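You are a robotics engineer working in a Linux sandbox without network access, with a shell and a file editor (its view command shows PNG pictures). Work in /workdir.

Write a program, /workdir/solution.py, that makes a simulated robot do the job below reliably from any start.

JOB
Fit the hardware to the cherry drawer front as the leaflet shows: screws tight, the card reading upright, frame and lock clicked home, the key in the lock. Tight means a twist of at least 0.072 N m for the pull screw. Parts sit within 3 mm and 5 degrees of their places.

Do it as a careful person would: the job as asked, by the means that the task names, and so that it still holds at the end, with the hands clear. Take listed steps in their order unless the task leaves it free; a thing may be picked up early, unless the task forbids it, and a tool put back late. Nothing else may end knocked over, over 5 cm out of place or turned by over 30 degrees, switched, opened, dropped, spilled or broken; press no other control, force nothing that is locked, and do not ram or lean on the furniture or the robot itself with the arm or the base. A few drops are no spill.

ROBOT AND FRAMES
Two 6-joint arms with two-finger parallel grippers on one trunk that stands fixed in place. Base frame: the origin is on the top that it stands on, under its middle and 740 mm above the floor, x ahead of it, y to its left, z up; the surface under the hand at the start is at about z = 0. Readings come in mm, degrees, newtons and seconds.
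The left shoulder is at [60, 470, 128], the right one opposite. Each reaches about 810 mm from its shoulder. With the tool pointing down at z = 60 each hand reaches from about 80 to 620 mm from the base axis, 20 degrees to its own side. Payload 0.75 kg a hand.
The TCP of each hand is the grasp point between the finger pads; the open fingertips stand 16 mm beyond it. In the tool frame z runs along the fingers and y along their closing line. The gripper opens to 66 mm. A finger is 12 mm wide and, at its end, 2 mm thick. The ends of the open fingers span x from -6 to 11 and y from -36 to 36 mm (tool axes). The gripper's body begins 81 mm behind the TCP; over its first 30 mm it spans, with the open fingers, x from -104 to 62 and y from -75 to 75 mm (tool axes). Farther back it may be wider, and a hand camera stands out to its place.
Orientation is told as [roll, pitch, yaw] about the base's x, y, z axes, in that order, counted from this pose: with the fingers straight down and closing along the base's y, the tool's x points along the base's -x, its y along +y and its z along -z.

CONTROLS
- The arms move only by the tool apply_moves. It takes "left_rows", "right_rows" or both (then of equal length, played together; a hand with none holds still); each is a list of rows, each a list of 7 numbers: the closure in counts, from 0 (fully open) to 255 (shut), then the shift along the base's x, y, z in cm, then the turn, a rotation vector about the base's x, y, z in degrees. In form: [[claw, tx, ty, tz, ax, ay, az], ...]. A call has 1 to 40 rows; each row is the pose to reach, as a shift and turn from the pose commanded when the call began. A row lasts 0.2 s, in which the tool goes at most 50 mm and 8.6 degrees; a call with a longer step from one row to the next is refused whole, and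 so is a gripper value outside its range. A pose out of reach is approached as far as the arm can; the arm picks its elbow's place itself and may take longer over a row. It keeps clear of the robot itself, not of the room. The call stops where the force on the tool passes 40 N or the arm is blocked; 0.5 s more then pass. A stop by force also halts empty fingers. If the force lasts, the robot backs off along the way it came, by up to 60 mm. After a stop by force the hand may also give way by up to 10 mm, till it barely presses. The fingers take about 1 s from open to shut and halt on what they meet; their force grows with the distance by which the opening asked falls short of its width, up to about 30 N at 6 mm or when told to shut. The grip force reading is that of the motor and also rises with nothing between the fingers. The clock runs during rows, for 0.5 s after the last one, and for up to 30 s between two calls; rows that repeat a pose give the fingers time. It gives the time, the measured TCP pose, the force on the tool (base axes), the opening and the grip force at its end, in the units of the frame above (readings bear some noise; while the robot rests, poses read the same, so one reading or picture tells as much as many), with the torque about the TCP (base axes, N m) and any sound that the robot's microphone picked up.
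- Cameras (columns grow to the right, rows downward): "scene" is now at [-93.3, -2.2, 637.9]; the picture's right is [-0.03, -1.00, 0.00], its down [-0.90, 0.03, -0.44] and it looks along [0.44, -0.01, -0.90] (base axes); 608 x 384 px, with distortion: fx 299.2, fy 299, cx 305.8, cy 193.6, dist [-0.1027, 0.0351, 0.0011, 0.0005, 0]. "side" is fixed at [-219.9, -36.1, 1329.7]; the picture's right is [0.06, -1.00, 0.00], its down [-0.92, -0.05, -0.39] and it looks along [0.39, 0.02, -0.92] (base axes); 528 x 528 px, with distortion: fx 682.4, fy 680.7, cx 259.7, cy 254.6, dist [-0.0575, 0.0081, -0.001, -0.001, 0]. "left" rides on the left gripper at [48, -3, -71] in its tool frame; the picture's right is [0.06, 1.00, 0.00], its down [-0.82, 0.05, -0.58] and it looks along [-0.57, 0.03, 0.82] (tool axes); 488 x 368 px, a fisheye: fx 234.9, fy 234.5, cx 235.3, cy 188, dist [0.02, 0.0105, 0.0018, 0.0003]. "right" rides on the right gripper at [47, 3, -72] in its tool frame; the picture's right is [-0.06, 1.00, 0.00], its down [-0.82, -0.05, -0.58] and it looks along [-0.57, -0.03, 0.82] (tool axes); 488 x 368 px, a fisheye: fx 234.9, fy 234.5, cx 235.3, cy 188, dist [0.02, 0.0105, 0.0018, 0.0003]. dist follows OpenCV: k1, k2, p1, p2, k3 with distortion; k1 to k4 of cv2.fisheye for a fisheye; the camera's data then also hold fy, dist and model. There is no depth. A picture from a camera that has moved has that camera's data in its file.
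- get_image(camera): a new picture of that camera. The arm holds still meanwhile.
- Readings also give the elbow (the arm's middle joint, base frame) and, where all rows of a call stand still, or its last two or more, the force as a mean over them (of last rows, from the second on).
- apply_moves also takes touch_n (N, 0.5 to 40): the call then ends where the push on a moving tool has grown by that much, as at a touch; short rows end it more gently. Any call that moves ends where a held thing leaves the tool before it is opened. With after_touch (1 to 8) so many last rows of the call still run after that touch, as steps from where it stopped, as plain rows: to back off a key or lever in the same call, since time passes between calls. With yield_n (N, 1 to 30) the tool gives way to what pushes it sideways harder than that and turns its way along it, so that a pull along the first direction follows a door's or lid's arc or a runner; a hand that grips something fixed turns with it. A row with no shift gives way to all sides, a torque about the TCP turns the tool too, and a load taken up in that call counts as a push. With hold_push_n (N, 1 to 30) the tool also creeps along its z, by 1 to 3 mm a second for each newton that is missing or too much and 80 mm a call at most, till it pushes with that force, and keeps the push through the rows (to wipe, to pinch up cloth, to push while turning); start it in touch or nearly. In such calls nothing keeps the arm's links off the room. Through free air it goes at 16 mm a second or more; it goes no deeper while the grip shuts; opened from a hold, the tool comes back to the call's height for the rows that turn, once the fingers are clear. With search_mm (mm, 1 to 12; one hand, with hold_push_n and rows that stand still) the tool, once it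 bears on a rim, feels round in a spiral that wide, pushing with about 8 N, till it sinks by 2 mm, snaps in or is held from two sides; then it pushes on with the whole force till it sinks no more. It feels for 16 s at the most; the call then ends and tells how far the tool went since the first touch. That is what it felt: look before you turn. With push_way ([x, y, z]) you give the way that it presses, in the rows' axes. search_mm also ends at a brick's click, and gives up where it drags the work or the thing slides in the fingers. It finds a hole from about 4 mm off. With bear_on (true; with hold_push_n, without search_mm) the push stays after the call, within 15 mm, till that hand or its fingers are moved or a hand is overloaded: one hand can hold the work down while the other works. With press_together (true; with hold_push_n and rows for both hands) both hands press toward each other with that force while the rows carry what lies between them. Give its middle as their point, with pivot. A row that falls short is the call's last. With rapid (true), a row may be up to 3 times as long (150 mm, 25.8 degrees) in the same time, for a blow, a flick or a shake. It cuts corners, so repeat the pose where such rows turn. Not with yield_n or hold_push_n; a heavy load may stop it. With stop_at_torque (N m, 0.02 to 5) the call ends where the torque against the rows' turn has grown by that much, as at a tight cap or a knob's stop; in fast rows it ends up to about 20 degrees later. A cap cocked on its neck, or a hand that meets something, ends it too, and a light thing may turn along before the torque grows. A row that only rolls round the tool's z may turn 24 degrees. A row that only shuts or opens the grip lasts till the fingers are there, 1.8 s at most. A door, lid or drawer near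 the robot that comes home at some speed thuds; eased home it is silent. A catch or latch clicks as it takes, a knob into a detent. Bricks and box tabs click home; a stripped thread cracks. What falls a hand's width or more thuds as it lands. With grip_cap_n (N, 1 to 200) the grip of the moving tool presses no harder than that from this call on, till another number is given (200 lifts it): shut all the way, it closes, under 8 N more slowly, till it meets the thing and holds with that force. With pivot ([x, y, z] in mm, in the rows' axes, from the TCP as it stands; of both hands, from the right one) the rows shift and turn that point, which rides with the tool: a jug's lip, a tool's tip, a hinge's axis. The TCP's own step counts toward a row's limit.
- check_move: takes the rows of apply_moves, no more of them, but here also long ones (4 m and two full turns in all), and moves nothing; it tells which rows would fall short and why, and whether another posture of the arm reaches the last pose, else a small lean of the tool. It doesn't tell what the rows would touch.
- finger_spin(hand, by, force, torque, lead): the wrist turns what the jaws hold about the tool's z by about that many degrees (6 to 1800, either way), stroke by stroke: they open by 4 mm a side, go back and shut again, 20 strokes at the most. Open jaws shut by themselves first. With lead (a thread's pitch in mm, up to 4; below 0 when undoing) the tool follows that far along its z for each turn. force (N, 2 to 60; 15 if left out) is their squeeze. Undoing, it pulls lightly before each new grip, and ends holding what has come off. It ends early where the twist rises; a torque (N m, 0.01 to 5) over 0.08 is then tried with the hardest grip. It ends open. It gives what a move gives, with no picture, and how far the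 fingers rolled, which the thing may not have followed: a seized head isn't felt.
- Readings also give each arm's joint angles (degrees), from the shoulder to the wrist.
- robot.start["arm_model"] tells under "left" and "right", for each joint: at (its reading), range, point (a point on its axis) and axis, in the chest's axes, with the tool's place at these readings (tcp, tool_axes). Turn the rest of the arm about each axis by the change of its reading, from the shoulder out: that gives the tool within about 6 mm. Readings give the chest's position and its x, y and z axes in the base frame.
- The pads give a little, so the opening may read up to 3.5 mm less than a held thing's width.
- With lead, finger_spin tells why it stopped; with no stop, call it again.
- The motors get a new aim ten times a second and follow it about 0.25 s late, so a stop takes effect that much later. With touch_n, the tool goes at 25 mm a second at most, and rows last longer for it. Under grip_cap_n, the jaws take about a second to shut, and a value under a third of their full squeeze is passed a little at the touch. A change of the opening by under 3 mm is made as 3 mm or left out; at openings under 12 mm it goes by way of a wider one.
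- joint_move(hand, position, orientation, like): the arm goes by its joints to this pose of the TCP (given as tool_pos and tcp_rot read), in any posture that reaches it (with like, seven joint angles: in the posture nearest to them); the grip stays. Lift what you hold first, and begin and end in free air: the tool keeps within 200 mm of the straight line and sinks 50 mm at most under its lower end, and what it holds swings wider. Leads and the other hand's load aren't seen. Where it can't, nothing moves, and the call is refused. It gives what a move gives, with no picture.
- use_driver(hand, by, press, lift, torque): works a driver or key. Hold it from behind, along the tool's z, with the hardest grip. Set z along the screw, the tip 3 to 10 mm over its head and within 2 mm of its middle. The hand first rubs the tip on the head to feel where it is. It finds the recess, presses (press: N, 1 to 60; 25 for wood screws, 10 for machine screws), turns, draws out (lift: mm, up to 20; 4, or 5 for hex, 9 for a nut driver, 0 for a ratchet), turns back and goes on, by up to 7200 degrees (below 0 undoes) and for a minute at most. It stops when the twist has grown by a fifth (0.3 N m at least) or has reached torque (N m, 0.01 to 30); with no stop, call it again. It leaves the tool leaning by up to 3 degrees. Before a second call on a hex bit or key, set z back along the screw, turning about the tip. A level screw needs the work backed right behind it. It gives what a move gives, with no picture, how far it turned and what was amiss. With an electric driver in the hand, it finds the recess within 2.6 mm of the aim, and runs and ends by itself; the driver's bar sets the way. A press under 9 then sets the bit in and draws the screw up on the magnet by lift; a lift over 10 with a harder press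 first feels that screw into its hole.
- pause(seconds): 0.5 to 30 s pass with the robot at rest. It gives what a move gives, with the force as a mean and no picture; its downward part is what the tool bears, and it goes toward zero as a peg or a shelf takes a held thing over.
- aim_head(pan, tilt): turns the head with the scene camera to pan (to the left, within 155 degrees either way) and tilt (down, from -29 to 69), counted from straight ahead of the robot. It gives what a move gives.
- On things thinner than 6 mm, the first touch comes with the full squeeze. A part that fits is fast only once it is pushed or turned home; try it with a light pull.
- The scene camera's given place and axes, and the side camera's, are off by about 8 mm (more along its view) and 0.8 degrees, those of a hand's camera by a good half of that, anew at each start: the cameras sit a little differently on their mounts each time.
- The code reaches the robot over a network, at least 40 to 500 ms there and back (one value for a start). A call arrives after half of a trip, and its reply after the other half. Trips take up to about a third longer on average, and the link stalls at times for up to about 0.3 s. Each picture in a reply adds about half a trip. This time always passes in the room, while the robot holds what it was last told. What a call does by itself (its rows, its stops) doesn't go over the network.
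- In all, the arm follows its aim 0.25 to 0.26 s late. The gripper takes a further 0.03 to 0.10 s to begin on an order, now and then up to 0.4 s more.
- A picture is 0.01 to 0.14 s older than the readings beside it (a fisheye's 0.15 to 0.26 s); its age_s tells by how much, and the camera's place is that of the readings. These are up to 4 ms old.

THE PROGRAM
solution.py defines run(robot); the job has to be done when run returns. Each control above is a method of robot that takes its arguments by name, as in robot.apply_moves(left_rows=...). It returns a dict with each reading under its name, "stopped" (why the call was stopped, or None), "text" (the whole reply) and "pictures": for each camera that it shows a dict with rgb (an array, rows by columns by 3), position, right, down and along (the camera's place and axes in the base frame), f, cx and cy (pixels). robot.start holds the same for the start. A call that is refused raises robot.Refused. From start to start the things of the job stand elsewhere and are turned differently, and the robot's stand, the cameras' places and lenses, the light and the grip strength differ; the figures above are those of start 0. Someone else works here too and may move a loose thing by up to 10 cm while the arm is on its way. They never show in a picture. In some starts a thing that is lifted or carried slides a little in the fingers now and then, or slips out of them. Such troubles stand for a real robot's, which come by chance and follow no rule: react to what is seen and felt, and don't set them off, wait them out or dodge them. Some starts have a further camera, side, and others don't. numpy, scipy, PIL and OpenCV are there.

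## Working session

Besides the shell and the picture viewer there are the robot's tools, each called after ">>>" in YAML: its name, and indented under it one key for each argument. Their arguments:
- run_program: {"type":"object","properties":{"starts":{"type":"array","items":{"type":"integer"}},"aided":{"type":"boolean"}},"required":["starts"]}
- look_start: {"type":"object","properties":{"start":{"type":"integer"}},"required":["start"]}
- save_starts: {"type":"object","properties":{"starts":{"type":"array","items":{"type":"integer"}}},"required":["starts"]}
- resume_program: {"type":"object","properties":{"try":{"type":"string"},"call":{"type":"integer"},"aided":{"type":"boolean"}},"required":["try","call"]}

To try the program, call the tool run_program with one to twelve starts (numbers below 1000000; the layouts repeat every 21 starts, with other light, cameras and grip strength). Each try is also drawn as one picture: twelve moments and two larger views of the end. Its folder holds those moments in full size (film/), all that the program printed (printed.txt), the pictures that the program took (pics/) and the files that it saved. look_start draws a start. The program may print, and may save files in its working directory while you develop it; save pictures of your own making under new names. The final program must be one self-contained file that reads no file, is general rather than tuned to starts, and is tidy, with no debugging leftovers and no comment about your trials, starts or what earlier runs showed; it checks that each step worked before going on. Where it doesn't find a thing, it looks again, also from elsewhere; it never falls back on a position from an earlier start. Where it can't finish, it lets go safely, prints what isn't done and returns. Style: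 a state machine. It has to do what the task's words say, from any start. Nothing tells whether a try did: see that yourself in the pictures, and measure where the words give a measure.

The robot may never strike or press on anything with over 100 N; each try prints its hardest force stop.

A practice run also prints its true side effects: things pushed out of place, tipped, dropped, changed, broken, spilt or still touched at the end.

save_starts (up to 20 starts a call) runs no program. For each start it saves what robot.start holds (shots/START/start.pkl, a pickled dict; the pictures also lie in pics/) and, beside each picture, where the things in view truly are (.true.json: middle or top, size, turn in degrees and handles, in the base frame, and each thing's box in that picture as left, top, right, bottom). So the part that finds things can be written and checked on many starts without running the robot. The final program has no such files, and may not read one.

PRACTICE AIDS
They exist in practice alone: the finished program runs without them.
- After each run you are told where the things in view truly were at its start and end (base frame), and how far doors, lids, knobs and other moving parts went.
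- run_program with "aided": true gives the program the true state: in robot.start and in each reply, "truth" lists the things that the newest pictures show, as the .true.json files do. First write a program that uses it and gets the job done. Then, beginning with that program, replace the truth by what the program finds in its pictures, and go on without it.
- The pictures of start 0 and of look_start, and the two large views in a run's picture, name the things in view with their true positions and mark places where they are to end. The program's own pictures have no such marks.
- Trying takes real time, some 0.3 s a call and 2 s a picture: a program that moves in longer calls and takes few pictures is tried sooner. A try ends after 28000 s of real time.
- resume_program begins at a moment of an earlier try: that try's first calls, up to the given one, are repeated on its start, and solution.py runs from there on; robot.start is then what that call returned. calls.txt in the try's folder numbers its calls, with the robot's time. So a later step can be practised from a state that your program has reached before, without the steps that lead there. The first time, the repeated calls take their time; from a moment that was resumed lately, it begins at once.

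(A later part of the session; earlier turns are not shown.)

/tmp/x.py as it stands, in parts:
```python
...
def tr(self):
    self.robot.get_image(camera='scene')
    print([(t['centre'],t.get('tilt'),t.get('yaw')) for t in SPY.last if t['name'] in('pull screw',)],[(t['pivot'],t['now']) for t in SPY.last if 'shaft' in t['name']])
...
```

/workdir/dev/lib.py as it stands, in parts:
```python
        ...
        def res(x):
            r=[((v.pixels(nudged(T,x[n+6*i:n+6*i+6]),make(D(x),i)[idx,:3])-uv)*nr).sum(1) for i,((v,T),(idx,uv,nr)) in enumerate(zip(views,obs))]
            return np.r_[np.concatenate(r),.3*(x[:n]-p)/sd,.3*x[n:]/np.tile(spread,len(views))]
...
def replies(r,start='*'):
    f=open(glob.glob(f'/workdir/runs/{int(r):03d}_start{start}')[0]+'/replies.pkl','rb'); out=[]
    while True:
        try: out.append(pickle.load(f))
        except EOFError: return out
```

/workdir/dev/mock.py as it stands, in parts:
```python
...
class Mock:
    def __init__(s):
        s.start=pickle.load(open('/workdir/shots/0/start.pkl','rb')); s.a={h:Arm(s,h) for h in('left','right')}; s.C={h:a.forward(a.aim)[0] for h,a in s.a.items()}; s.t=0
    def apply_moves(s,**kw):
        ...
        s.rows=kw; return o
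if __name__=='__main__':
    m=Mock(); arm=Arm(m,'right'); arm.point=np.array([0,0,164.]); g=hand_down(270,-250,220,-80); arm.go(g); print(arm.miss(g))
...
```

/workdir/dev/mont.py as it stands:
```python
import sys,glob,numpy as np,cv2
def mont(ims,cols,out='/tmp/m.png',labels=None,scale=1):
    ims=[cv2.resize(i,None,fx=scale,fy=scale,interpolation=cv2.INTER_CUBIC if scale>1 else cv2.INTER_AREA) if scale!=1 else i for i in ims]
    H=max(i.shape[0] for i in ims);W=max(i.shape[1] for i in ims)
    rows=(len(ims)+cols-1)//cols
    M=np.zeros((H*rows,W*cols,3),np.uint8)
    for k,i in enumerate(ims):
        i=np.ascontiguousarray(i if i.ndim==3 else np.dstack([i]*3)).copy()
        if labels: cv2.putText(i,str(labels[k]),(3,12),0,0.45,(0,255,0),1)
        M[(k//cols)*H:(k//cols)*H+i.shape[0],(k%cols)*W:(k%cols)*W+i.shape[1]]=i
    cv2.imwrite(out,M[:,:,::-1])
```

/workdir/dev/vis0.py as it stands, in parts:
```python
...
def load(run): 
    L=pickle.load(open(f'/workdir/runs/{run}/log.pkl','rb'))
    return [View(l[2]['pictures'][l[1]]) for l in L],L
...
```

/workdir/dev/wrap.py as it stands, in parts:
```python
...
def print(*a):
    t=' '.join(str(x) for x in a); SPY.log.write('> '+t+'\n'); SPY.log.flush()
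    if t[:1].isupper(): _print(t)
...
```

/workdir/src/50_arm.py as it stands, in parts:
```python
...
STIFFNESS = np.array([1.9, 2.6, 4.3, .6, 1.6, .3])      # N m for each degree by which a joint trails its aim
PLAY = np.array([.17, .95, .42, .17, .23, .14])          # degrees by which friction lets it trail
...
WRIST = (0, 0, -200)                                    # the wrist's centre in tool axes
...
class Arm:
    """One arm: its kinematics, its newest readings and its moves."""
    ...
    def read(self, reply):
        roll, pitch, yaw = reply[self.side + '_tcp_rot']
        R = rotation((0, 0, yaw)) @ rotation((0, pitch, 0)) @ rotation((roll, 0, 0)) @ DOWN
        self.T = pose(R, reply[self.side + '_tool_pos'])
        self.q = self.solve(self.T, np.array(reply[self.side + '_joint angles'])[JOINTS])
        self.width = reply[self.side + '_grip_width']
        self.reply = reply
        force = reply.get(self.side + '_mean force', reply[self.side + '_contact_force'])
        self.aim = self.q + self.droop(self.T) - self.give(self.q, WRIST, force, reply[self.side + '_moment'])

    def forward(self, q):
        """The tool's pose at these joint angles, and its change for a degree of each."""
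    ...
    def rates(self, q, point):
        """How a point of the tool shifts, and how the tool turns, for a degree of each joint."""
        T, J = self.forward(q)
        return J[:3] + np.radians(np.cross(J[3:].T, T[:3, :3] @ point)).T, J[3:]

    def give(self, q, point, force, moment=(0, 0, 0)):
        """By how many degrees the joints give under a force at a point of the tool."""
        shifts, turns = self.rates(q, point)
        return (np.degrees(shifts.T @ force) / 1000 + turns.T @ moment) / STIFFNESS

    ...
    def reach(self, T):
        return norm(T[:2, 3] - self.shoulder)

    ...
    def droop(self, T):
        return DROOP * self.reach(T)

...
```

```bash
cd /workdir/dev; cat > nj.py <<'E'
"""nj.py run side from to: joint-level view of small moves"""
from lib import *
R=replies(sys.argv[1],sys.argv[5] if len(sys.argv)>5 else '*'); s=sys.argv[2]
class Rb: start=pickle.load(open('/workdir/shots/0/start.pkl','rb'))
arm=Arm(Rb,s); np.set_printoptions(precision=2,suppress=True,linewidth=200,floatmode='fixed',sign=' '); k=[0,1,2,3,4]
for n,c,kw,r in R:
    if s+'_tool_pos' not in r: continue
    q0=arm.q.copy(); e0=arm.aim-arm.q-arm.droop(arm.T); J=inv(arm.forward(q0)[1]); arm.read(r)
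    if s+'_rows' in kw and int(sys.argv[3])<=n<=int(sys.argv[4]):
        W=np.array(kw[s+'_rows'])[:,1:]*(10,10,10,1,1,1)@J.T; e1=arm.aim-arm.q-arm.droop(arm.T)
        print(n,'e0',e0[k],'peak',(e0+W[max(-3,-len(W))])[k],'got',(arm.q-q0)[k],'aim noise',(e1+arm.q-q0-e0-W[-1])[k])
E
python3 nj.py 42 right 115 186
```

```text
115 e0 [ 0.10 -0.47  0.02  0.02 -0.18] peak [-0.16 -0.41  1.86  0.02 -2.08] got [-0.08  0.06  1.39 -0.03 -1.67] aim noise [ 0.10  0.09 -0.11 -0.08  0.08]
117 e0 [ 0.16 -0.22 -0.04 -0.03 -0.09] peak [-0.04 -0.66  0.01 -0.03  0.30] got [-0.03  0.00  0.02  0.03  0.20] aim noise [-0.15 -0.01 -0.33 -0.01  0.12]
119 e0 [-0.03 -0.27 -0.53 -0.07  0.00] peak [-0.09 -0.16 -0.25 -0.07 -0.39] got [-0.04 -0.01 -0.01 -0.00 -0.34] aim noise [-0.08  0.25  0.08 -0.05 -0.09]
121 e0 [-0.01  0.01 -0.37 -0.11  0.17] peak [ 0.03 -0.27 -0.40 -0.11  0.48] got [ 0.17 -0.05  0.04 -0.03  0.16] aim noise [ 0.24 -0.07  0.24  0.06 -0.15]
123 e0 [ 0.19 -0.20 -0.13 -0.02  0.02] peak [-0.01 -0.71  0.47 -0.02 -0.07] got [-0.02  0.03  0.18  0.03  0.01] aim noise [-0.20 -0.22 -0.03  0.02  0.18]
125 e0 [-0.14 -0.45 -0.21 -0.03  0.05] peak [-0.13 -0.29 -0.04 -0.03 -0.28] got [-0.05  0.01 -0.03  0.03 -0.12] aim noise [ 0.05  0.08 -0.17  0.01  0.09]
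127 e0 [ 0.03 -0.24 -0.41 -0.05  0.18] peak [-0.00 -0.44 -0.14 -0.05  0.10] got [ 0.00  0.00  0.00  0.00  0.00] aim noise [ 0.19  0.18  0.15 -0.02 -0.26]
129 e0 [ 0.27 -0.01 -0.19 -0.07 -0.22] peak [ 0.11 -0.58  0.01 -0.07  0.16] got [ 0.01 -0.00  0.00 -0.03  0.14] aim noise [-0.28 -0.11  0.13  0.03 -0.01]
131 e0 [-0.08 -0.23 -0.10 -0.01 -0.20] peak [-0.09  0.11 -0.23 -0.01 -0.42] got [ 0.05  0.03 -0.09 -0.06 -0.02] aim noise [ 0.05 -0.13 -0.04 -0.11  0.14]
133 e0 [ 0.02 -0.34 -0.12 -0.06 -0.01] peak [ 0.17 -0.36  1.17 -0.06 -1.28] got [ 0.06 -0.05  0.76  0.05 -0.99] aim noise [ 0.17  0.09 -0.08  0.09 -0.01]
136 e0 [ 0.13 -0.08 -0.10 -0.02 -0.02] peak [-0.07 -0.23  0.74 -0.02 -0.71] got [-0.01  0.05  0.35 -0.03 -0.62] aim noise [-0.19  0.05 -0.04  0.01  0.03]
139 e0 [-0.14 -0.11 -0.07  0.02  0.23] peak [ 0.20  0.24  0.58  0.02 -0.76] got [ 0.25  0.01  0.15 -0.01 -0.52] aim noise [ 0.01 -0.03  0.21  0.06 -0.09]
142 e0 [-0.04  0.22  0.31  0.08 -0.02] peak [ 0.21  0.64  0.55  0.07 -0.68] got [ 0.22  0.47  0.08 -0.00 -0.55] aim noise [-0.16 -0.08 -0.23 -0.09 -0.05]
145 e0 [-0.21  0.05 -0.04 -0.01  0.14] peak [-0.71 -0.31 -2.18 -0.01  2.65] got [-0.48  0.20 -1.51  0.04  2.62] aim noise [-0.07  0.13 -0.15  0.01  0.19]
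148 e0 [-0.19 -0.59 -0.42 -0.04  0.02] peak [-0.21 -0.48 -1.56 -0.04  1.05] got [ 0.37 -0.09 -0.63 -0.05  0.64] aim noise [ 0.31 -0.21  0.26  0.02 -0.20]
151 e0 [-0.16 -0.77 -0.28  0.03  0.01] peak [-0.38 -0.65 -1.69  0.03  1.29] got [-0.37  0.04 -1.19  0.05  1.23] aim noise [ 0.00  0.04 -0.28  0.03  0.17]
154 e0 [ 0.10 -0.79 -0.42  0.00  0.02] peak [-0.05 -0.74 -2.19 -0.00  1.74] got [ 0.11 -0.05 -1.40 -0.08  1.51] aim noise [ 0.05  0.35 -0.17 -0.07  0.09]
157 e0 [ 0.00 -0.48 -0.62  0.02  0.11] peak [ 4.22 -7.50  8.60 -0.01 -2.58] got [ 4.93 -6.02  7.74 -0.02 -1.85] aim noise [ 0.79 -0.21 -0.33 -0.32  0.25]
159 e0 [ 0.01 -1.07  0.10 -0.21 -0.21] peak [-0.31 -1.23  1.49 -0.21 -1.44] got [-0.33  0.02  1.28 -0.02 -1.16] aim noise [-0.15  0.13 -0.14  0.03 -0.07]
161 e0 [-0.03 -0.74 -0.56 -0.16 -0.11] peak [-0.06 -0.77 -0.53 -0.16 -0.11] got [-0.02  0.03 -0.11 -0.00  0.07] aim noise [-0.16  0.21  0.09  0.14  0.11]
163 e0 [-0.11 -0.57 -0.36 -0.02 -0.08] peak [-0.07 -0.69 -0.24 -0.02 -0.07] got [ 0.07 -0.05  0.01 -0.06 -0.04] aim noise [ 0.11 -0.31  0.07 -0.12 -0.11]
165 e0 [ 0.03 -0.79 -0.31 -0.08 -0.18] peak [-0.02 -1.34  0.36 -0.08 -0.30] got [-0.06 -0.04  0.04  0.08 -0.06] aim noise [-0.13  0.05  0.15  0.04  0.02]
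167 e0 [-0.04 -0.77 -0.12 -0.12 -0.10] peak [-0.04 -0.84 -0.36 -0.12  0.20] got [ 0.05 -0.01 -0.05 -0.08  0.12] aim noise [ 0.10 -0.04 -0.22 -0.12  0.13]
169 e0 [ 0.06 -0.73 -0.45 -0.15  0.00] peak [-0.01 -0.81 -0.34 -0.15 -0.03] got [-0.07 -0.03  0.03  0.08 -0.06] aim noise [ 0.06  0.12 -0.02  0.13 -0.13]
171 e0 [ 0.20 -0.55 -0.47 -0.10 -0.13] peak [ 0.16 -0.71 -0.62 -0.10  0.18] got [ 0.02 -0.02 -0.06  0.00  0.08] aim noise [-0.20 -0.24 -0.07 -0.00  0.11]
173 e0 [ 0.01 -0.86 -0.51 -0.10  0.03] peak [ 0.01 -1.25  0.35 -0.10 -0.43] got [ 0.12 -0.00  0.19  0.00 -0.19] aim noise [ 0.14  0.03  0.21  0.07 -0.06]
175 e0 [ 0.08 -0.82 -0.28 -0.02 -0.07] peak [ 0.00 -0.86 -0.25 -0.03 -0.04] got [ 0.07 -0.03 -0.03 -0.06 -0.02] aim noise [ 0.20  0.17 -0.12 -0.19 -0.02]
177 e0 [ 0.20 -0.53 -0.46 -0.16 -0.08] peak [-0.03 -0.92  1.19 -0.16 -1.34] got [-0.09 -0.02  0.80  0.03 -1.06] aim noise [-0.33  0.14  0.22  0.16 -0.11]
180 e0 [-0.19 -0.44  0.03 -0.03 -0.13] peak [-0.21 -0.68  0.90 -0.03 -0.76] got [-0.01 -0.08  0.42 -0.06 -0.42] aim noise [ 0.39 -0.07 -0.23 -0.13  0.24]
183 e0 [ 0.26 -0.39 -0.29 -0.10  0.15] peak [ 0.44 -0.38  0.62 -0.10 -0.77] got [ 0.10 -0.20  0.32 -0.03 -0.48] aim noise [-0.31 -0.23  0.11  0.11 -0.10]
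186 e0 [ 0.06 -0.24 -0.05  0.04 -0.10] peak [ 0.17 -0.27  0.65  0.04 -0.78] got [ 0.28 -0.05  0.11 -0.19 -0.29] aim noise [ 0.23 -0.06 -0.22  0.04  0.13]
```

```bash
cd /workdir/dev; cat > id14.py <<'E'
from lib import *
class Rb: start=pickle.load(open('/workdir/shots/0/start.pkl','rb'))
np.set_printoptions(precision=3,suppress=True,linewidth=200)
def collect(run,s,keep=lambda n:True):
    arm=Arm(Rb,s); out=[]
    for n,c,kw,r in replies(run):
        if s+'_tool_pos' not in r: continue
        q0=arm.q.copy(); J=inv(arm.forward(q0)[1]); arm.read(r)
        t=[-arm.give(arm.q,WRIST,r.get(s+k,r[s+'_contact_force']),r[s+'_moment'])*STIFFNESS for k in('_mean force','_contact_force')]
        if s+'_rows' not in kw: continue
        W=np.array(kw[s+'_rows'])[:,1:]*(10,10,10,1,1,1); small=abs(W[:,3:]).max()<1e-6 and abs(W).max()<14
        J=(J+inv(arm.forward(arm.q)[1]))/2
        out.append(dict(small=small,use=keep(n),W=W@J.T,got=arm.q-q0,t=t,lev=-arm.give(arm.q,WRIST,(0,0,-1))*STIFFNESS,R=arm.rates(arm.q,(0,0,164 if s=='right' else 16))[0],s=s,run=run,reach=arm.reach(arm.T)))
    return out
if __name__=='__main__':
  D=collect(40,'right')+collect(40,'left')+collect(42,'right',lambda n:n<132 or 150<n<176)+collect(38,'right')+collect(38,'left')
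  d=np.array([x['t'][0]-x['t'][1] for x in D if x['small']]); print('mean-contact sd',d.std(0))
  for j in (0,2,4):
    def sim(p,which):
        K,b,bl,load,c0,gt,gm,cr,gtr=p; e=0; res=[]; tr=np.zeros(2)
        for x in D:
            w=x['lev'][j]*(load*(x['s']=='right'))+c0; m=(x['t'][which][j]-w)/K; bb=b+bl*(x['s']=='right')
            if not x['small']: e=m; continue
            q=0
            for a in x['W'][:,j]:
                s=e+a-q; q+=s-np.clip(s,-bb+tr[0],bb+tr[1])*(1-cr)
            q+=4*cr*np.clip(e+a-q,-bb,bb)
            inn=x['got'][j]-q
            if x['use']: res.append(inn)
            e=e+a-x['got'][j]+(gm*inn if x['use'] else 0); e+=gt*(m-e)
            if x['use'] and abs(q)>.03: tr[int(q>0)]-=gtr*inn
        return np.array(res)
    p0=np.array([STIFFNESS[j],PLAY[j],0,3.5,0,.3,.3,.01,.1])
    for which in(0,1):
        s=least_squares(lambda p:np.r_[sim(p,which),.03*(p-p0)/np.r_[p0[0],.1,.1,2,.3,1,1,.05,1]],p0,loss='soft_l1',f_scale=.1)
        print(j,which,'K,b,bl,load,c0,gt,gm,cr,gtr',s.x,'rms',sim(s.x,which).std().round(3),'now',sim(np.r_[p0[:5],.5,0,0,.3],0).std().round(3))
E
python3 id14.py
```

```text
mean-contact sd [0.162 0.177 0.178 0.    0.    0.   ]
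0 0 K,b,bl,load,c0,gt,gm,cr,gtr [ 1.895  0.197 -0.022  3.5    0.107  0.148  0.239  0.017 -0.118] rms 0.043 now 0.056
0 1 K,b,bl,load,c0,gt,gm,cr,gtr [ 1.905  0.198 -0.024  3.5    0.124  0.094  0.273  0.016 -0.079] rms 0.045 now 0.056
2 0 K,b,bl,load,c0,gt,gm,cr,gtr [ 4.319  0.449  0.084  3.397 -0.143  0.308  0.181  0.025 -0.159] rms 0.116 now 0.143
2 1 K,b,bl,load,c0,gt,gm,cr,gtr [ 4.325  0.444  0.092  3.32  -0.145  0.35   0.135  0.026 -0.201] rms 0.113 now 0.143
4 0 K,b,bl,load,c0,gt,gm,cr,gtr [ 1.663  0.267  0.009  3.5   -0.019  0.163  0.309  0.035 -0.216] rms 0.092 now 0.111
4 1 K,b,bl,load,c0,gt,gm,cr,gtr [ 1.664  0.269  0.008  3.5   -0.019  0.164  0.31   0.037 -0.223] rms 0.092 now 0.111
```

```bash
cd /workdir && ls && wc -l src/*.py && cat src/50_arm.py
```

```text
build.py
dev
pics
runs
shots
solution.py
src
start0
   62 src/10_geom.py
   61 src/20_camera.py
  115 src/25_edges.py
   74 src/30_survey.py
   44 src/40_models.py
   71 src/45_parts.py
  254 src/50_arm.py
   49 src/60_turn.py
  233 src/70_job.py
  963 total


# ---------------------------------------------------------------- arms

JOINTS = [0, 1, 3, 4, 5, 6]                     # the readings' third joint is fixed
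STIFFNESS = np.array([1.9, 2.6, 4.3, .6, 1.6, .3])      # N m for each degree by which a joint trails its aim
PLAY = np.array([.17, .95, .42, .17, .23, .14])          # degrees by which friction lets it trail
PLAY_OUT = np.array([0, .002, .0003, 0, 0, 0])          # how that grows for each mm of reach beyond 400
DROOP = np.array([0, -.003, 0, 0, 0, 0])                # degrees that the arm's own weight takes, for each mm
SHIFTS = box(*[spaced(.8, .1)] * 3)
WRIST = (0, 0, -200)                                    # the wrist's centre in tool axes


class Trouble(Exception):
    """A step did not work."""


class Arm:
    """One arm: its kinematics, its newest readings and its moves."""

    def __init__(self, robot, side):
        model, chest = robot.start['arm_model'][side], np.array(robot.start['chest position'])
        self.robot, self.side, self.claw, self.sounds = robot, side, 0, ''
        self.zero = np.array(model['at'])[JOINTS]
        self.points = np.array(model['point'])[JOINTS] + chest
        self.axes = np.array(model['axis'])[JOINTS]
        self.axes /= norm(self.axes, axis=1)[:, None]
        u, _, vt = np.linalg.svd(np.array(model['tool_axes']).T)
        self.tool = pose(u @ vt, model['tcp'] + chest)
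        self.shoulder = self.points[0, :2]
        self.point = np.zeros(3)    # the point that is steered, in tool axes
        self.trim = np.zeros((2, 6))        # what has been learnt about each joint's play, either way
        self.load = 0.              # newtons that the hand carries
        self.mount = np.eye(4)      # from the hand camera's given pose to its true one
        self.read(robot.start)
        self.eye = inv(self.T) @ View(robot.start['pictures'][side]).T      # the camera in tool axes

    def read(self, reply):
        roll, pitch, yaw = reply[self.side + '_tcp_rot']
        R = rotation((0, 0, yaw)) @ rotation((0, pitch, 0)) @ rotation((roll, 0, 0)) @ DOWN
        self.T = pose(R, reply[self.side + '_tool_pos'])
        self.q = self.solve(self.T, np.array(reply[self.side + '_joint angles'])[JOINTS])
        self.width = reply[self.side + '_grip_width']
        self.reply = reply
        force = reply.get(self.side + '_mean force', reply[self.side + '_contact_force'])
        self.aim = self.q + self.droop(self.T) - self.give(self.q, WRIST, force, reply[self.side + '_moment'])

    def forward(self, q):
        """The tool's pose at these joint angles, and its change for a degree of each."""
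        T, axes, points = np.eye(4), [], []
        for axis, point, angle in zip(self.axes, self.points, q - self.zero):
            axes.append(T[:3, :3] @ axis)
            points.append(apply(T, point))
            R = rotation(axis * angle)
            T = T @ pose(R, point - R @ point)
        T = T @ self.tool
        return T, np.vstack([np.radians(np.cross(axes, T[:3, 3] - points)).T, np.transpose(axes)])

    def rates(self, q, point):
        """How a point of the tool shifts, and how the tool turns, for a degree of each joint."""
        T, J = self.forward(q)
        return J[:3] + np.radians(np.cross(J[3:].T, T[:3, :3] @ point)).T, J[3:]

    def give(self, q, point, force, moment=(0, 0, 0)):
        """By how many degrees the joints give under a force at a point of the tool."""
        shifts, turns = self.rates(q, point)
        return (np.degrees(shifts.T @ force) / 1000 + turns.T @ moment) / STIFFNESS

    def solve(self, goal, q):
        for _ in range(15):
            T, J = self.forward(q)
            error = np.r_[goal[:3, 3] - T[:3, 3], rotvec(goal[:3, :3] @ T[:3, :3].T)]
            if norm(error) < .01:
                break
            step = np.linalg.solve(J.T @ J + 1e-4 * np.eye(6), J.T @ error)
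            q = q + step / max(1, abs(step).max() / 20)
        return q

    def reach(self, T):
        return norm(T[:2, 3] - self.shoulder)

    def spare(self, T):
        """How much farther out the hand could point down at this height."""
        return math.sqrt(max(606 ** 2 - (T[2, 3] + 72) ** 2, 0)) - self.reach(T)

    def spin(self, T):
        """The last joint's angle for a hand that points down at T."""
        x, y = T[:2, 3] - self.shoulder
        return wrap(heading(T) - math.degrees(math.atan2(y, x)))

    def stretch(self, A, B, step):
        """Poses from A to B, slow at both ends, turning the way that the last joint can."""
        turn = wrap(heading(B) - heading(A))
        turn += 360 * round((self.spin(B) - self.spin(A) - turn) / 360)
        level = pose(rotation((0, 0, -turn)) @ B[:3, :3], B[:3, 3])
        count = int(1.5 * max(norm(B[:3, 3] - A[:3, 3]) / step, abs(turn) / 7.5,
                              norm(rotvec(level[:3, :3] @ A[:3, :3].T)) / 5)) + 2
        poses = []
        for f in np.arange(1, count + 1) / count:
            f = f * f * (3 - 2 * f)
            T = blend(A, level, f)
            poses.append(pose(rotation((0, 0, turn * f)) @ T[:3, :3], T[:3, 3]))
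        return poses

    def droop(self, T):
        return DROOP * self.reach(T)

    def band(self, q, T):
        """The middle and half the width of the range in which aims, counted from q, leave the joints at rest."""
        sag = self.give(q, WRIST, (0, 0, -self.load - .5))
        return self.droop(T) - sag, PLAY + PLAY_OUT * (self.reach(T) - 400) + abs(sag) / 5

    def aims(self, poses):
        """What to command so that the tool follows these poses: each joint is led by its friction's
        share, and eased back at the end so that it stays put."""
        q, lead, aims = self.q, np.zeros(6), []
        for T in poses:
            ahead = self.solve(T, q)
            middle, half = self.band(ahead, T)
            q, lead = ahead, np.clip(lead + 8 * (ahead - q), -.8 * half, .8 * half)
            aims.append(self.forward(q + middle + lead)[0])
        return aims + [aims[-1], self.forward(q + middle)[0]]

    def go(self, *goals, step=36):
        poses = [self.T]
        for goal in goals:
            poses += self.stretch(poses[-1], goal, step)
        self.send(self.aims(poses[1:]))

    def send(self, aims):
        if play({self: aims}):
            raise Trouble(f'the {self.side} arm was stopped: {self.reply["stopped"]}')

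    def nudge(self, move, free=False):
        """Move the working point straight by a few mm. Rows that turn are followed coarsely, so these only
        shift: each is the shift that, by the joints' play, brings the point nearest to its way.
        In free air, the play is learnt from the outcome."""
        middle, half = self.band(self.q, self.T)
        low, high = self.trim + [-half, half]
        rates, way = self.rates(self.q, self.point)[0], inv(self.forward(self.q)[1])[:, :3]
        start, aim, turned = self.q, self.aim - middle - self.q, np.zeros(6)

        def eased():
            return np.linalg.lstsq(way / half[:, None], (turned - aim) / half, rcond=None)[0]

        count = int(norm(move) / 3) + 1
        rows = [eased()]
        for f in np.r_[[.3 / norm(move)] if norm(move) > 1.5 else [], np.arange(1, count + 1) / count]:
            row = rows[-1]
            for size in (10, 1):
                tries = row + SHIFTS * size
                strain = aim + tries @ way.T - turned
                turns = strain - np.clip(strain, low, high)
                cost = (np.square((turned + turns) @ rates.T - f * np.asarray(move)).sum(1)
                        + 4 * np.square(turns[:, 1]) + .006 * np.square(strain / half).sum(1))
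                row = tries[cost.argmin()]
            turned = turned + turns[cost.argmin()]
            rows.append(row)
        rows = rows[1:] + [rows[-1]] * 2 + [eased()] * 2
        expected = self.aim + way @ rows[-1]
        self.send([shift(*row) @ self.forward(self.aim)[0] for row in rows])
        self.aim = (self.aim + expected) / 2
        self.plan = (turned, self.trim.copy())
        if free:
            short = np.clip(turned - (self.q - start), -.2, .2)
            self.trim = np.clip(self.trim + .35 * short * [turned < -.03, turned > .03], -half * .7, half * .7)

    def push(self, force, depth=0., rows=5, hold=2):
        """Press the working point straight down with this force, and follow it by up to this depth."""
        goal = shift(z=-depth) @ self.T
        q = self.solve(goal, self.q)
        middle, half = self.band(q, goal)
        strain = self.give(q, self.point, (0, 0, -force))
        aim = q + middle + strain + np.clip(4 * (strain + q - self.q), -half, half) * (force > 0)
        self.send([self.forward(self.aim + (aim - self.aim) * min(1, (i + 1) / rows))[0] for i in range(rows + hold)])

    def miss(self, goal):
        """How far the working point has to go for the hand to stand at this pose."""
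        return apply(goal, self.point) - apply(self.T, self.point)

    def correct(self, goal, within, height):
        """Nudge away those parts of the miss (outward, sideways, up) that are too large. True if there were any."""
        x, y = self.T[:2, 3] - self.shoulder
        axes = rotation((0, 0, math.degrees(math.atan2(y, x))))
        error = self.miss(goal) @ axes
        error *= abs(error) > (within, within, height)
        if error.any():
            self.nudge(axes @ error, free=True)
        return error.any()

    def settle(self, goal, within=.6, height=1., tries=5, lean=.9):
        """Correct the hand's pose till its readings are near the goal."""
        for _ in range(tries):
            if norm(self.miss(goal)) > 9 or norm(rotvec(goal[:3, :3] @ self.T[:3, :3].T)) > lean:
                self.go(goal, step=12)
            elif not self.correct(goal, within, height):
                break

    def aim_claw(self, width):
        """Set the opening for the moves to come."""
        self.claw = int(np.clip(round((66 - width) / .259), 0, 255))

    def grip(self, width, **options):
        self.aim_claw(width)
        play({self: [self.forward(self.aim)[0]] * 2}, **options)

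    def look(self, hide=True):
        """A picture from the hand's camera, with the fingers left out."""
        view = View(self.robot.get_image(camera=self.side)['pictures'][self.side], self.mount)
        self.T = view.T @ inv(self.eye)
        self.q = self.solve(self.T, self.q)
        for body in finger_bodies(self.width) if hide else ():
            view.hide(self.T, body, 4)
        return view

    def calibrate(self):
        """Find how the camera really sits on the hand, from the fingers at two openings."""
        pairs = []
        for width in (66, 42):
            self.grip(width)
            view = self.look(hide=False)
            view.T = self.eye
            pairs.append((view, finger_edges(self.width)))
        T = search(pairs, np.eye(4), spaced(20, 2), spaced(16, 2), spaced(24, 3), blur=3)
        T, match = fit(pairs, T, (10, 10, 10, .4, .4, .4), (8, 5, 3, 2, 1.5))
        if match < .6:
            raise Trouble(f'the {self.side} camera does not show the fingers clearly')
        self.mount = self.mount @ inv(self.eye) @ inv(T) @ self.eye
        self.eye = inv(T) @ self.eye

    def vantage(self, point, yaw, height):
        """A hand pose, this high over a point, from which the camera sees it clear of the fingers."""
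        T = hand_down(*point[:2], point[2] + height, yaw) @ shift((height + 71) * .3 - 48)
        T[:2, 3] -= (T[:2, 3] - self.shoulder) / self.reach(T) * max(0, 30 - self.spare(T))
        return T


def play(aims, **options):
    """Send lists of poses, counted from each arm's present aim, as rows. Returns why it was stopped."""
    last = {arm: arm.forward(arm.aim)[0] for arm in aims}
    length = max(len(poses) for poses in aims.values())
    for start in range(0, length, 40):
        rows = {}
        for arm, poses in aims.items():
            part = (poses + [poses[-1]] * length)[start:min(start + 40, length)]
            A, last[arm] = last[arm], part[-1]
            rows[arm.side + '_rows'] = [[arm.claw, *((T[:3, 3] - A[:3, 3]) / 10).tolist(),
                                         *rotvec(T[:3, :3] @ A[:3, :3].T).tolist()] for T in part]
        reply = arm.robot.apply_moves(**rows, **options)
        for arm in aims:
            arm.read(reply)
        if reply['stopped']:
            return reply['stopped']
    return None
```

```bash
cd /workdir && cat src/70_job.py
```

```text
# ---------------------------------------------------------------- the job

ROUGH = (20, 20, 12, 3, 3, 4)       # how far off a thing's pose may be at a hand's first look
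NEAR = (4, 4, 3, .6, .6, 1)         # and after the hand has come closer


class Job:
    """The state machine. Each state is a method that returns the name of the next one."""

    def __init__(self, robot):
        self.robot = robot
        self.left, self.right = Arm(robot, 'left'), Arm(robot, 'right')
        self.places = {}        # newest pose of each thing on the table
        self.fitted = []        # parts that are on the front
        self.name = 'plate'     # the part that is being fitted
        self.held = None        # its pose in tool axes while it is in the hand

    # ---- looking

    def park(self, *arms):
        """Raise these hands and swing them aside, out of the head camera's view."""
        for arm in arms:
            side = np.sign(arm.shoulder[1])
            home = hand_down(240, 470 * side, 285, 0)
            if norm(arm.T[:3, 3] - home[:3, 3]) > 30:
                up = hand_down(*arm.T[:2, 3], max(arm.T[2, 3], 110), heading(arm.T))
                high = hand_down(min(up[0, 3], 250), side * max(side * up[1, 3], 130), 270, heading(arm.T))
                arm.go(up, high, home, step=48)

    def survey(self, *names):
        """Find these things with the head camera."""
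        self.park(self.right, self.left)
        missing = list(names)
        for pan, tilt in ((0, 60), (-25, 55), (25, 55)):
            self.robot.aim_head(pan=pan, tilt=tilt)
            view = View(self.robot.get_image(camera='scene')['pictures']['scene'])
            maps = colour_maps(view, mat_tint(view))
            for name in list(missing):
                _, T = spot(view, maps, LOOKS[name])
                x, y = T[:2, 3]
                score, T = spot(view, maps, LOOKS[name], (x - 220, x + 220, y - 220, y + 220), 2.5,
                                heading(T) + spaced(4, 1))
                if score > .4:
                    self.places[name] = T
                    missing.remove(name)
            if not missing:
                return
        raise Trouble('could not find: ' + ', '.join(missing))

    def locate(self, arm, name, model, wide=False, view=None):
        """Measure a thing's pose with a hand's camera, starting from where it was last seen."""
        pairs, T = [(view or arm.look(), model)], self.places[name]
        if wide:
            T = search([(pairs[0][0], model[::2])], T, spaced(45, 3), spaced(45, 3), yaws=spaced(6, 2))
            T, match = fit(pairs, T, ROUGH, (10, 7, 5, 3, 2, 1.5))
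        else:
            T = search([(pairs[0][0], model[::2])], T, spaced(9, 1.5), spaced(9, 1.5), blur=2)
            T, match = fit(pairs, T, NEAR)
        if match < .5:
            raise Trouble(f'the {name} is not where it was')
        self.places[name] = T
        return T

    # ---- states

    def prepare(self):
        self.park(self.right, self.left)
        for arm in (self.left, self.right):
            arm.calibrate()
        return 'turn_front'

    def turn_front(self):
        """Swing the front round on the mat till both arms reach the places that they serve."""
        self.survey(*LOOKS)
        surveyed, fronts = dict(self.places), {}
        for arm, yaw in ((self.left, 0), (self.right, 180)):
            x, y = PUSH_POINTS[arm.side]
            self.places['front'] = surveyed['front']
            arm.claw = 0
            arm.go(hand_down(240, np.sign(y) * 230, 240, yaw),
                   arm.vantage(apply(surveyed['front'], (x * .8, y * .3, TOP)), yaw, 140), step=48)
            fronts[arm] = self.locate(arm, 'front', front_edges(), wide=True)
            arm.claw = 255
            beside = hand_down(*apply(fronts[arm], (x, y + np.sign(y) * 16, 7 + TIP)), yaw)
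            arm.go(shift(z=45) @ beside)
            arm.settle(shift(z=45) @ beside, 2, 2)
            arm.go(beside, step=20)
        middle = np.mean([T[:3, 3] for T in fronts.values()], 0)
        correction = shift(*(middle - surveyed['front'][:3, 3])[:2])
        self.places = {name: correction @ T for name, T in surveyed.items()}
        states = plan_turn(self.places, self.left, self.right)
        aims = {}
        for arm, front in fronts.items():
            x, y = PUSH_POINTS[arm.side]
            path = [hand_down(*p + (front[:3, 3] - middle)[:2], arm.T[2, 3], heading(arm.T))
                    for p in on_front(states, (x, y - np.sign(y) * 4))]
            aims[arm] = arm.aims([blend(A, B, f) for A, B in zip([arm.T] + path, path) for f in (.5, 1)])
        if play(aims):
            raise Trouble('the front did not slide')
        self.places['front'] = planar(*states[-1])
        backs = {arm: 12 * np.sign(PUSH_POINTS[arm.side][1]) * self.places['front'][:3, 1] for arm in fronts}
        play({arm: arm.aims([shift(*back[:2], z) @ arm.T for z in (0, 5, 20, 45, 70, 85)]) for arm, back in backs.items()})
        self.park(self.right)
        return 'take'

    def take(self):
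        """Pick the next part off the hardware board."""
        arm, part, model = self.left, PARTS[self.name], board_edges(self.fitted)
        arm.claw = 0
        board = self.places['board']
        arm.go(arm.vantage(apply(board, (0, 0, 16)), heading(board), 170), step=48)
        board = self.locate(arm, 'board', model, wide=True)
        arm.aim_claw(part.width + 18)
        arm.go(shift(z=45) @ board @ part.rest @ part.grasp)
        board = self.locate(arm, 'board', model)
        arm.settle(shift(z=12) @ board @ part.rest @ part.grasp, 1.5, 3)
        view = arm.look()
        board = self.locate(arm, 'board', model, view=view)
        T, match = fit([(view, part.edges)], board @ part.rest, (2, 2, .2, .1, .1, 1))
        arm.settle(T @ part.grasp, 1, .6, 6)
        print('grasp', (inv(T) @ arm.T)[:3, 3], rotvec((inv(T) @ arm.T)[:3, :3] @ DOWN))
        self.grasped = inv(arm.T) @ T
        self.feel(arm, arm.look())
        arm.grip(0)
        self.grasped = inv(arm.T) @ T
        self.feel(arm, arm.look())
        arm.go(shift(z=50) @ arm.T)
        self.feel(arm, arm.look())
        return 'carry'

    def feel(self, arm, view):
        """Measure how the part sits in the hand, and leave it out of the picture for further fits."""
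        part = PARTS[self.name]
        T, match = fit([(view, part.edges)], arm.T @ self.grasped, (1, 1.5, .15, .7, .7, 2))
        view.hide(T, part.body)
        self.held = inv(arm.T) @ T
        print('held', self.held[:3, 3], rotvec(self.held[:3, :3] @ DOWN), round(match, 2))

    def over_home(self, height):
        """The hand's pose that has the held part this high over its place."""
        return self.places['front'] @ shift(z=height) @ PARTS[self.name].home @ inv(self.held)

    def sight(self, arm, wide=False):
        """Look at the held part and the front. Returns the part's shift and turn from its place."""
        view = arm.look()
        self.feel(arm, view)
        front = self.locate(arm, 'front', front_edges(self.fitted), wide, view)
        off = inv(front @ PARTS[self.name].home) @ arm.T @ self.held
        print('   off', off[:3, 3], rotvec(off[:3, :3]))
        return np.r_[off[:3, 3], rotvec(off[:3, :3])]

    def inspect(self, arm, name):
        """Look at a part that lies on the front. Returns its shift and turn from its place."""
        part, view = PARTS[name], arm.look()
        clear = view.hidden.copy()
        view.hide(self.places['front'] @ part.home, part.body, 6)
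        home = self.locate(arm, 'front', front_edges(self.fitted), view=view) @ part.home
        view.hidden = clear
        T = search([(view, part.edges)], home, spaced(8, 1), spaced(8, 1), blur=1.5)
        T, match = fit([(view, part.edges)], T, (2, 2, 2, 1, 1, 2))
        off = inv(home) @ T
        print('   lies', off[:3, 3], rotvec(off[:3, :3]))
        return np.r_[off[:3, 3], rotvec(off[:3, :3])]

    def carry(self):
        arm = self.left
        arm.go(self.over_home(90))
        self.sight(arm, wide=True)
        arm.go(self.over_home(30))
        self.sight(arm)
        return 'seat'

    def align(self, arm, height, within=.35):
        """Bring the held part this high over its place, looking after every correction."""
        for _ in range(8):
            arm.settle(self.over_home(height), .7 * within, .8, 2)
            off = self.sight(arm)
            if abs(off[:2]).max() < within and abs(off[2] - height) < 1.2 and abs(off[5]) < PARTS[self.name].turn:
                return
            if abs(off[5]) > PARTS[self.name].turn:
                arm.go(self.over_home(height + 4), step=12)
                self.sight(arm)

    def seat(self):
        arm, part = self.left, PARTS[self.name]
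        arm.go(self.over_home(part.entry + 10), step=12)
        self.sight(arm)
        for attempt in range(4):
            self.align(arm, part.entry + 2.2)
            arm.nudge(arm.miss(self.over_home(part.entry - 2.5)))
            off = self.sight(arm)
            if off[2] < part.entry - 1.2 or part.entry < 2:
                break
            arm.nudge((0, 0, off[2] - part.entry + 2.5 + 2))
            self.sight(arm)
        else:
            raise Trouble('did not go in')
        for height in np.r_[np.arange(part.entry - 6, 0, -4), 0] if part.entry > 2 else ():
            arm.nudge(arm.miss(self.over_home(height)))
            if self.sight(arm)[2] > height + 2:
                break
        arm.grip(part.width + 8)
        arm.go(shift(z=25) @ arm.T)
        self.inspect(arm, self.name)
        self.fitted.append(self.name)
        return 'press' if self.name in ('lock', 'frame') else 'next'

    def press(self):
        arm, part = self.left, PARTS[self.name]
        arm.aim_claw({'lock': 9, 'frame': 38}[self.name])
        off = self.inspect(arm, self.name)
        top = lambda z: self.places['front'] @ part.home @ pose(DOWN, (0, 0, part.body[:, 2].max() + TIP + z))
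        arm.settle(top(off[2] + 5))
        self.inspect(arm, self.name)
        arm.settle(top(off[2] + 2), .4)
        for i in range(6):
            play({arm: [shift(z=-k) @ arm.T for k in (1, 2, 3, 4, 4, 4)]})
        play({arm: [shift(z=k) @ arm.T for k in (5, 10, 20, 30, 40, 45)]})
        self.inspect(arm, self.name)
        return 'next'

    def run(self, state='prepare'):
        while state != 'done':
            state = self.step(state)

    def step(self, state):
        return getattr(self, state)()


def run(robot):
    Job(robot).run()
```

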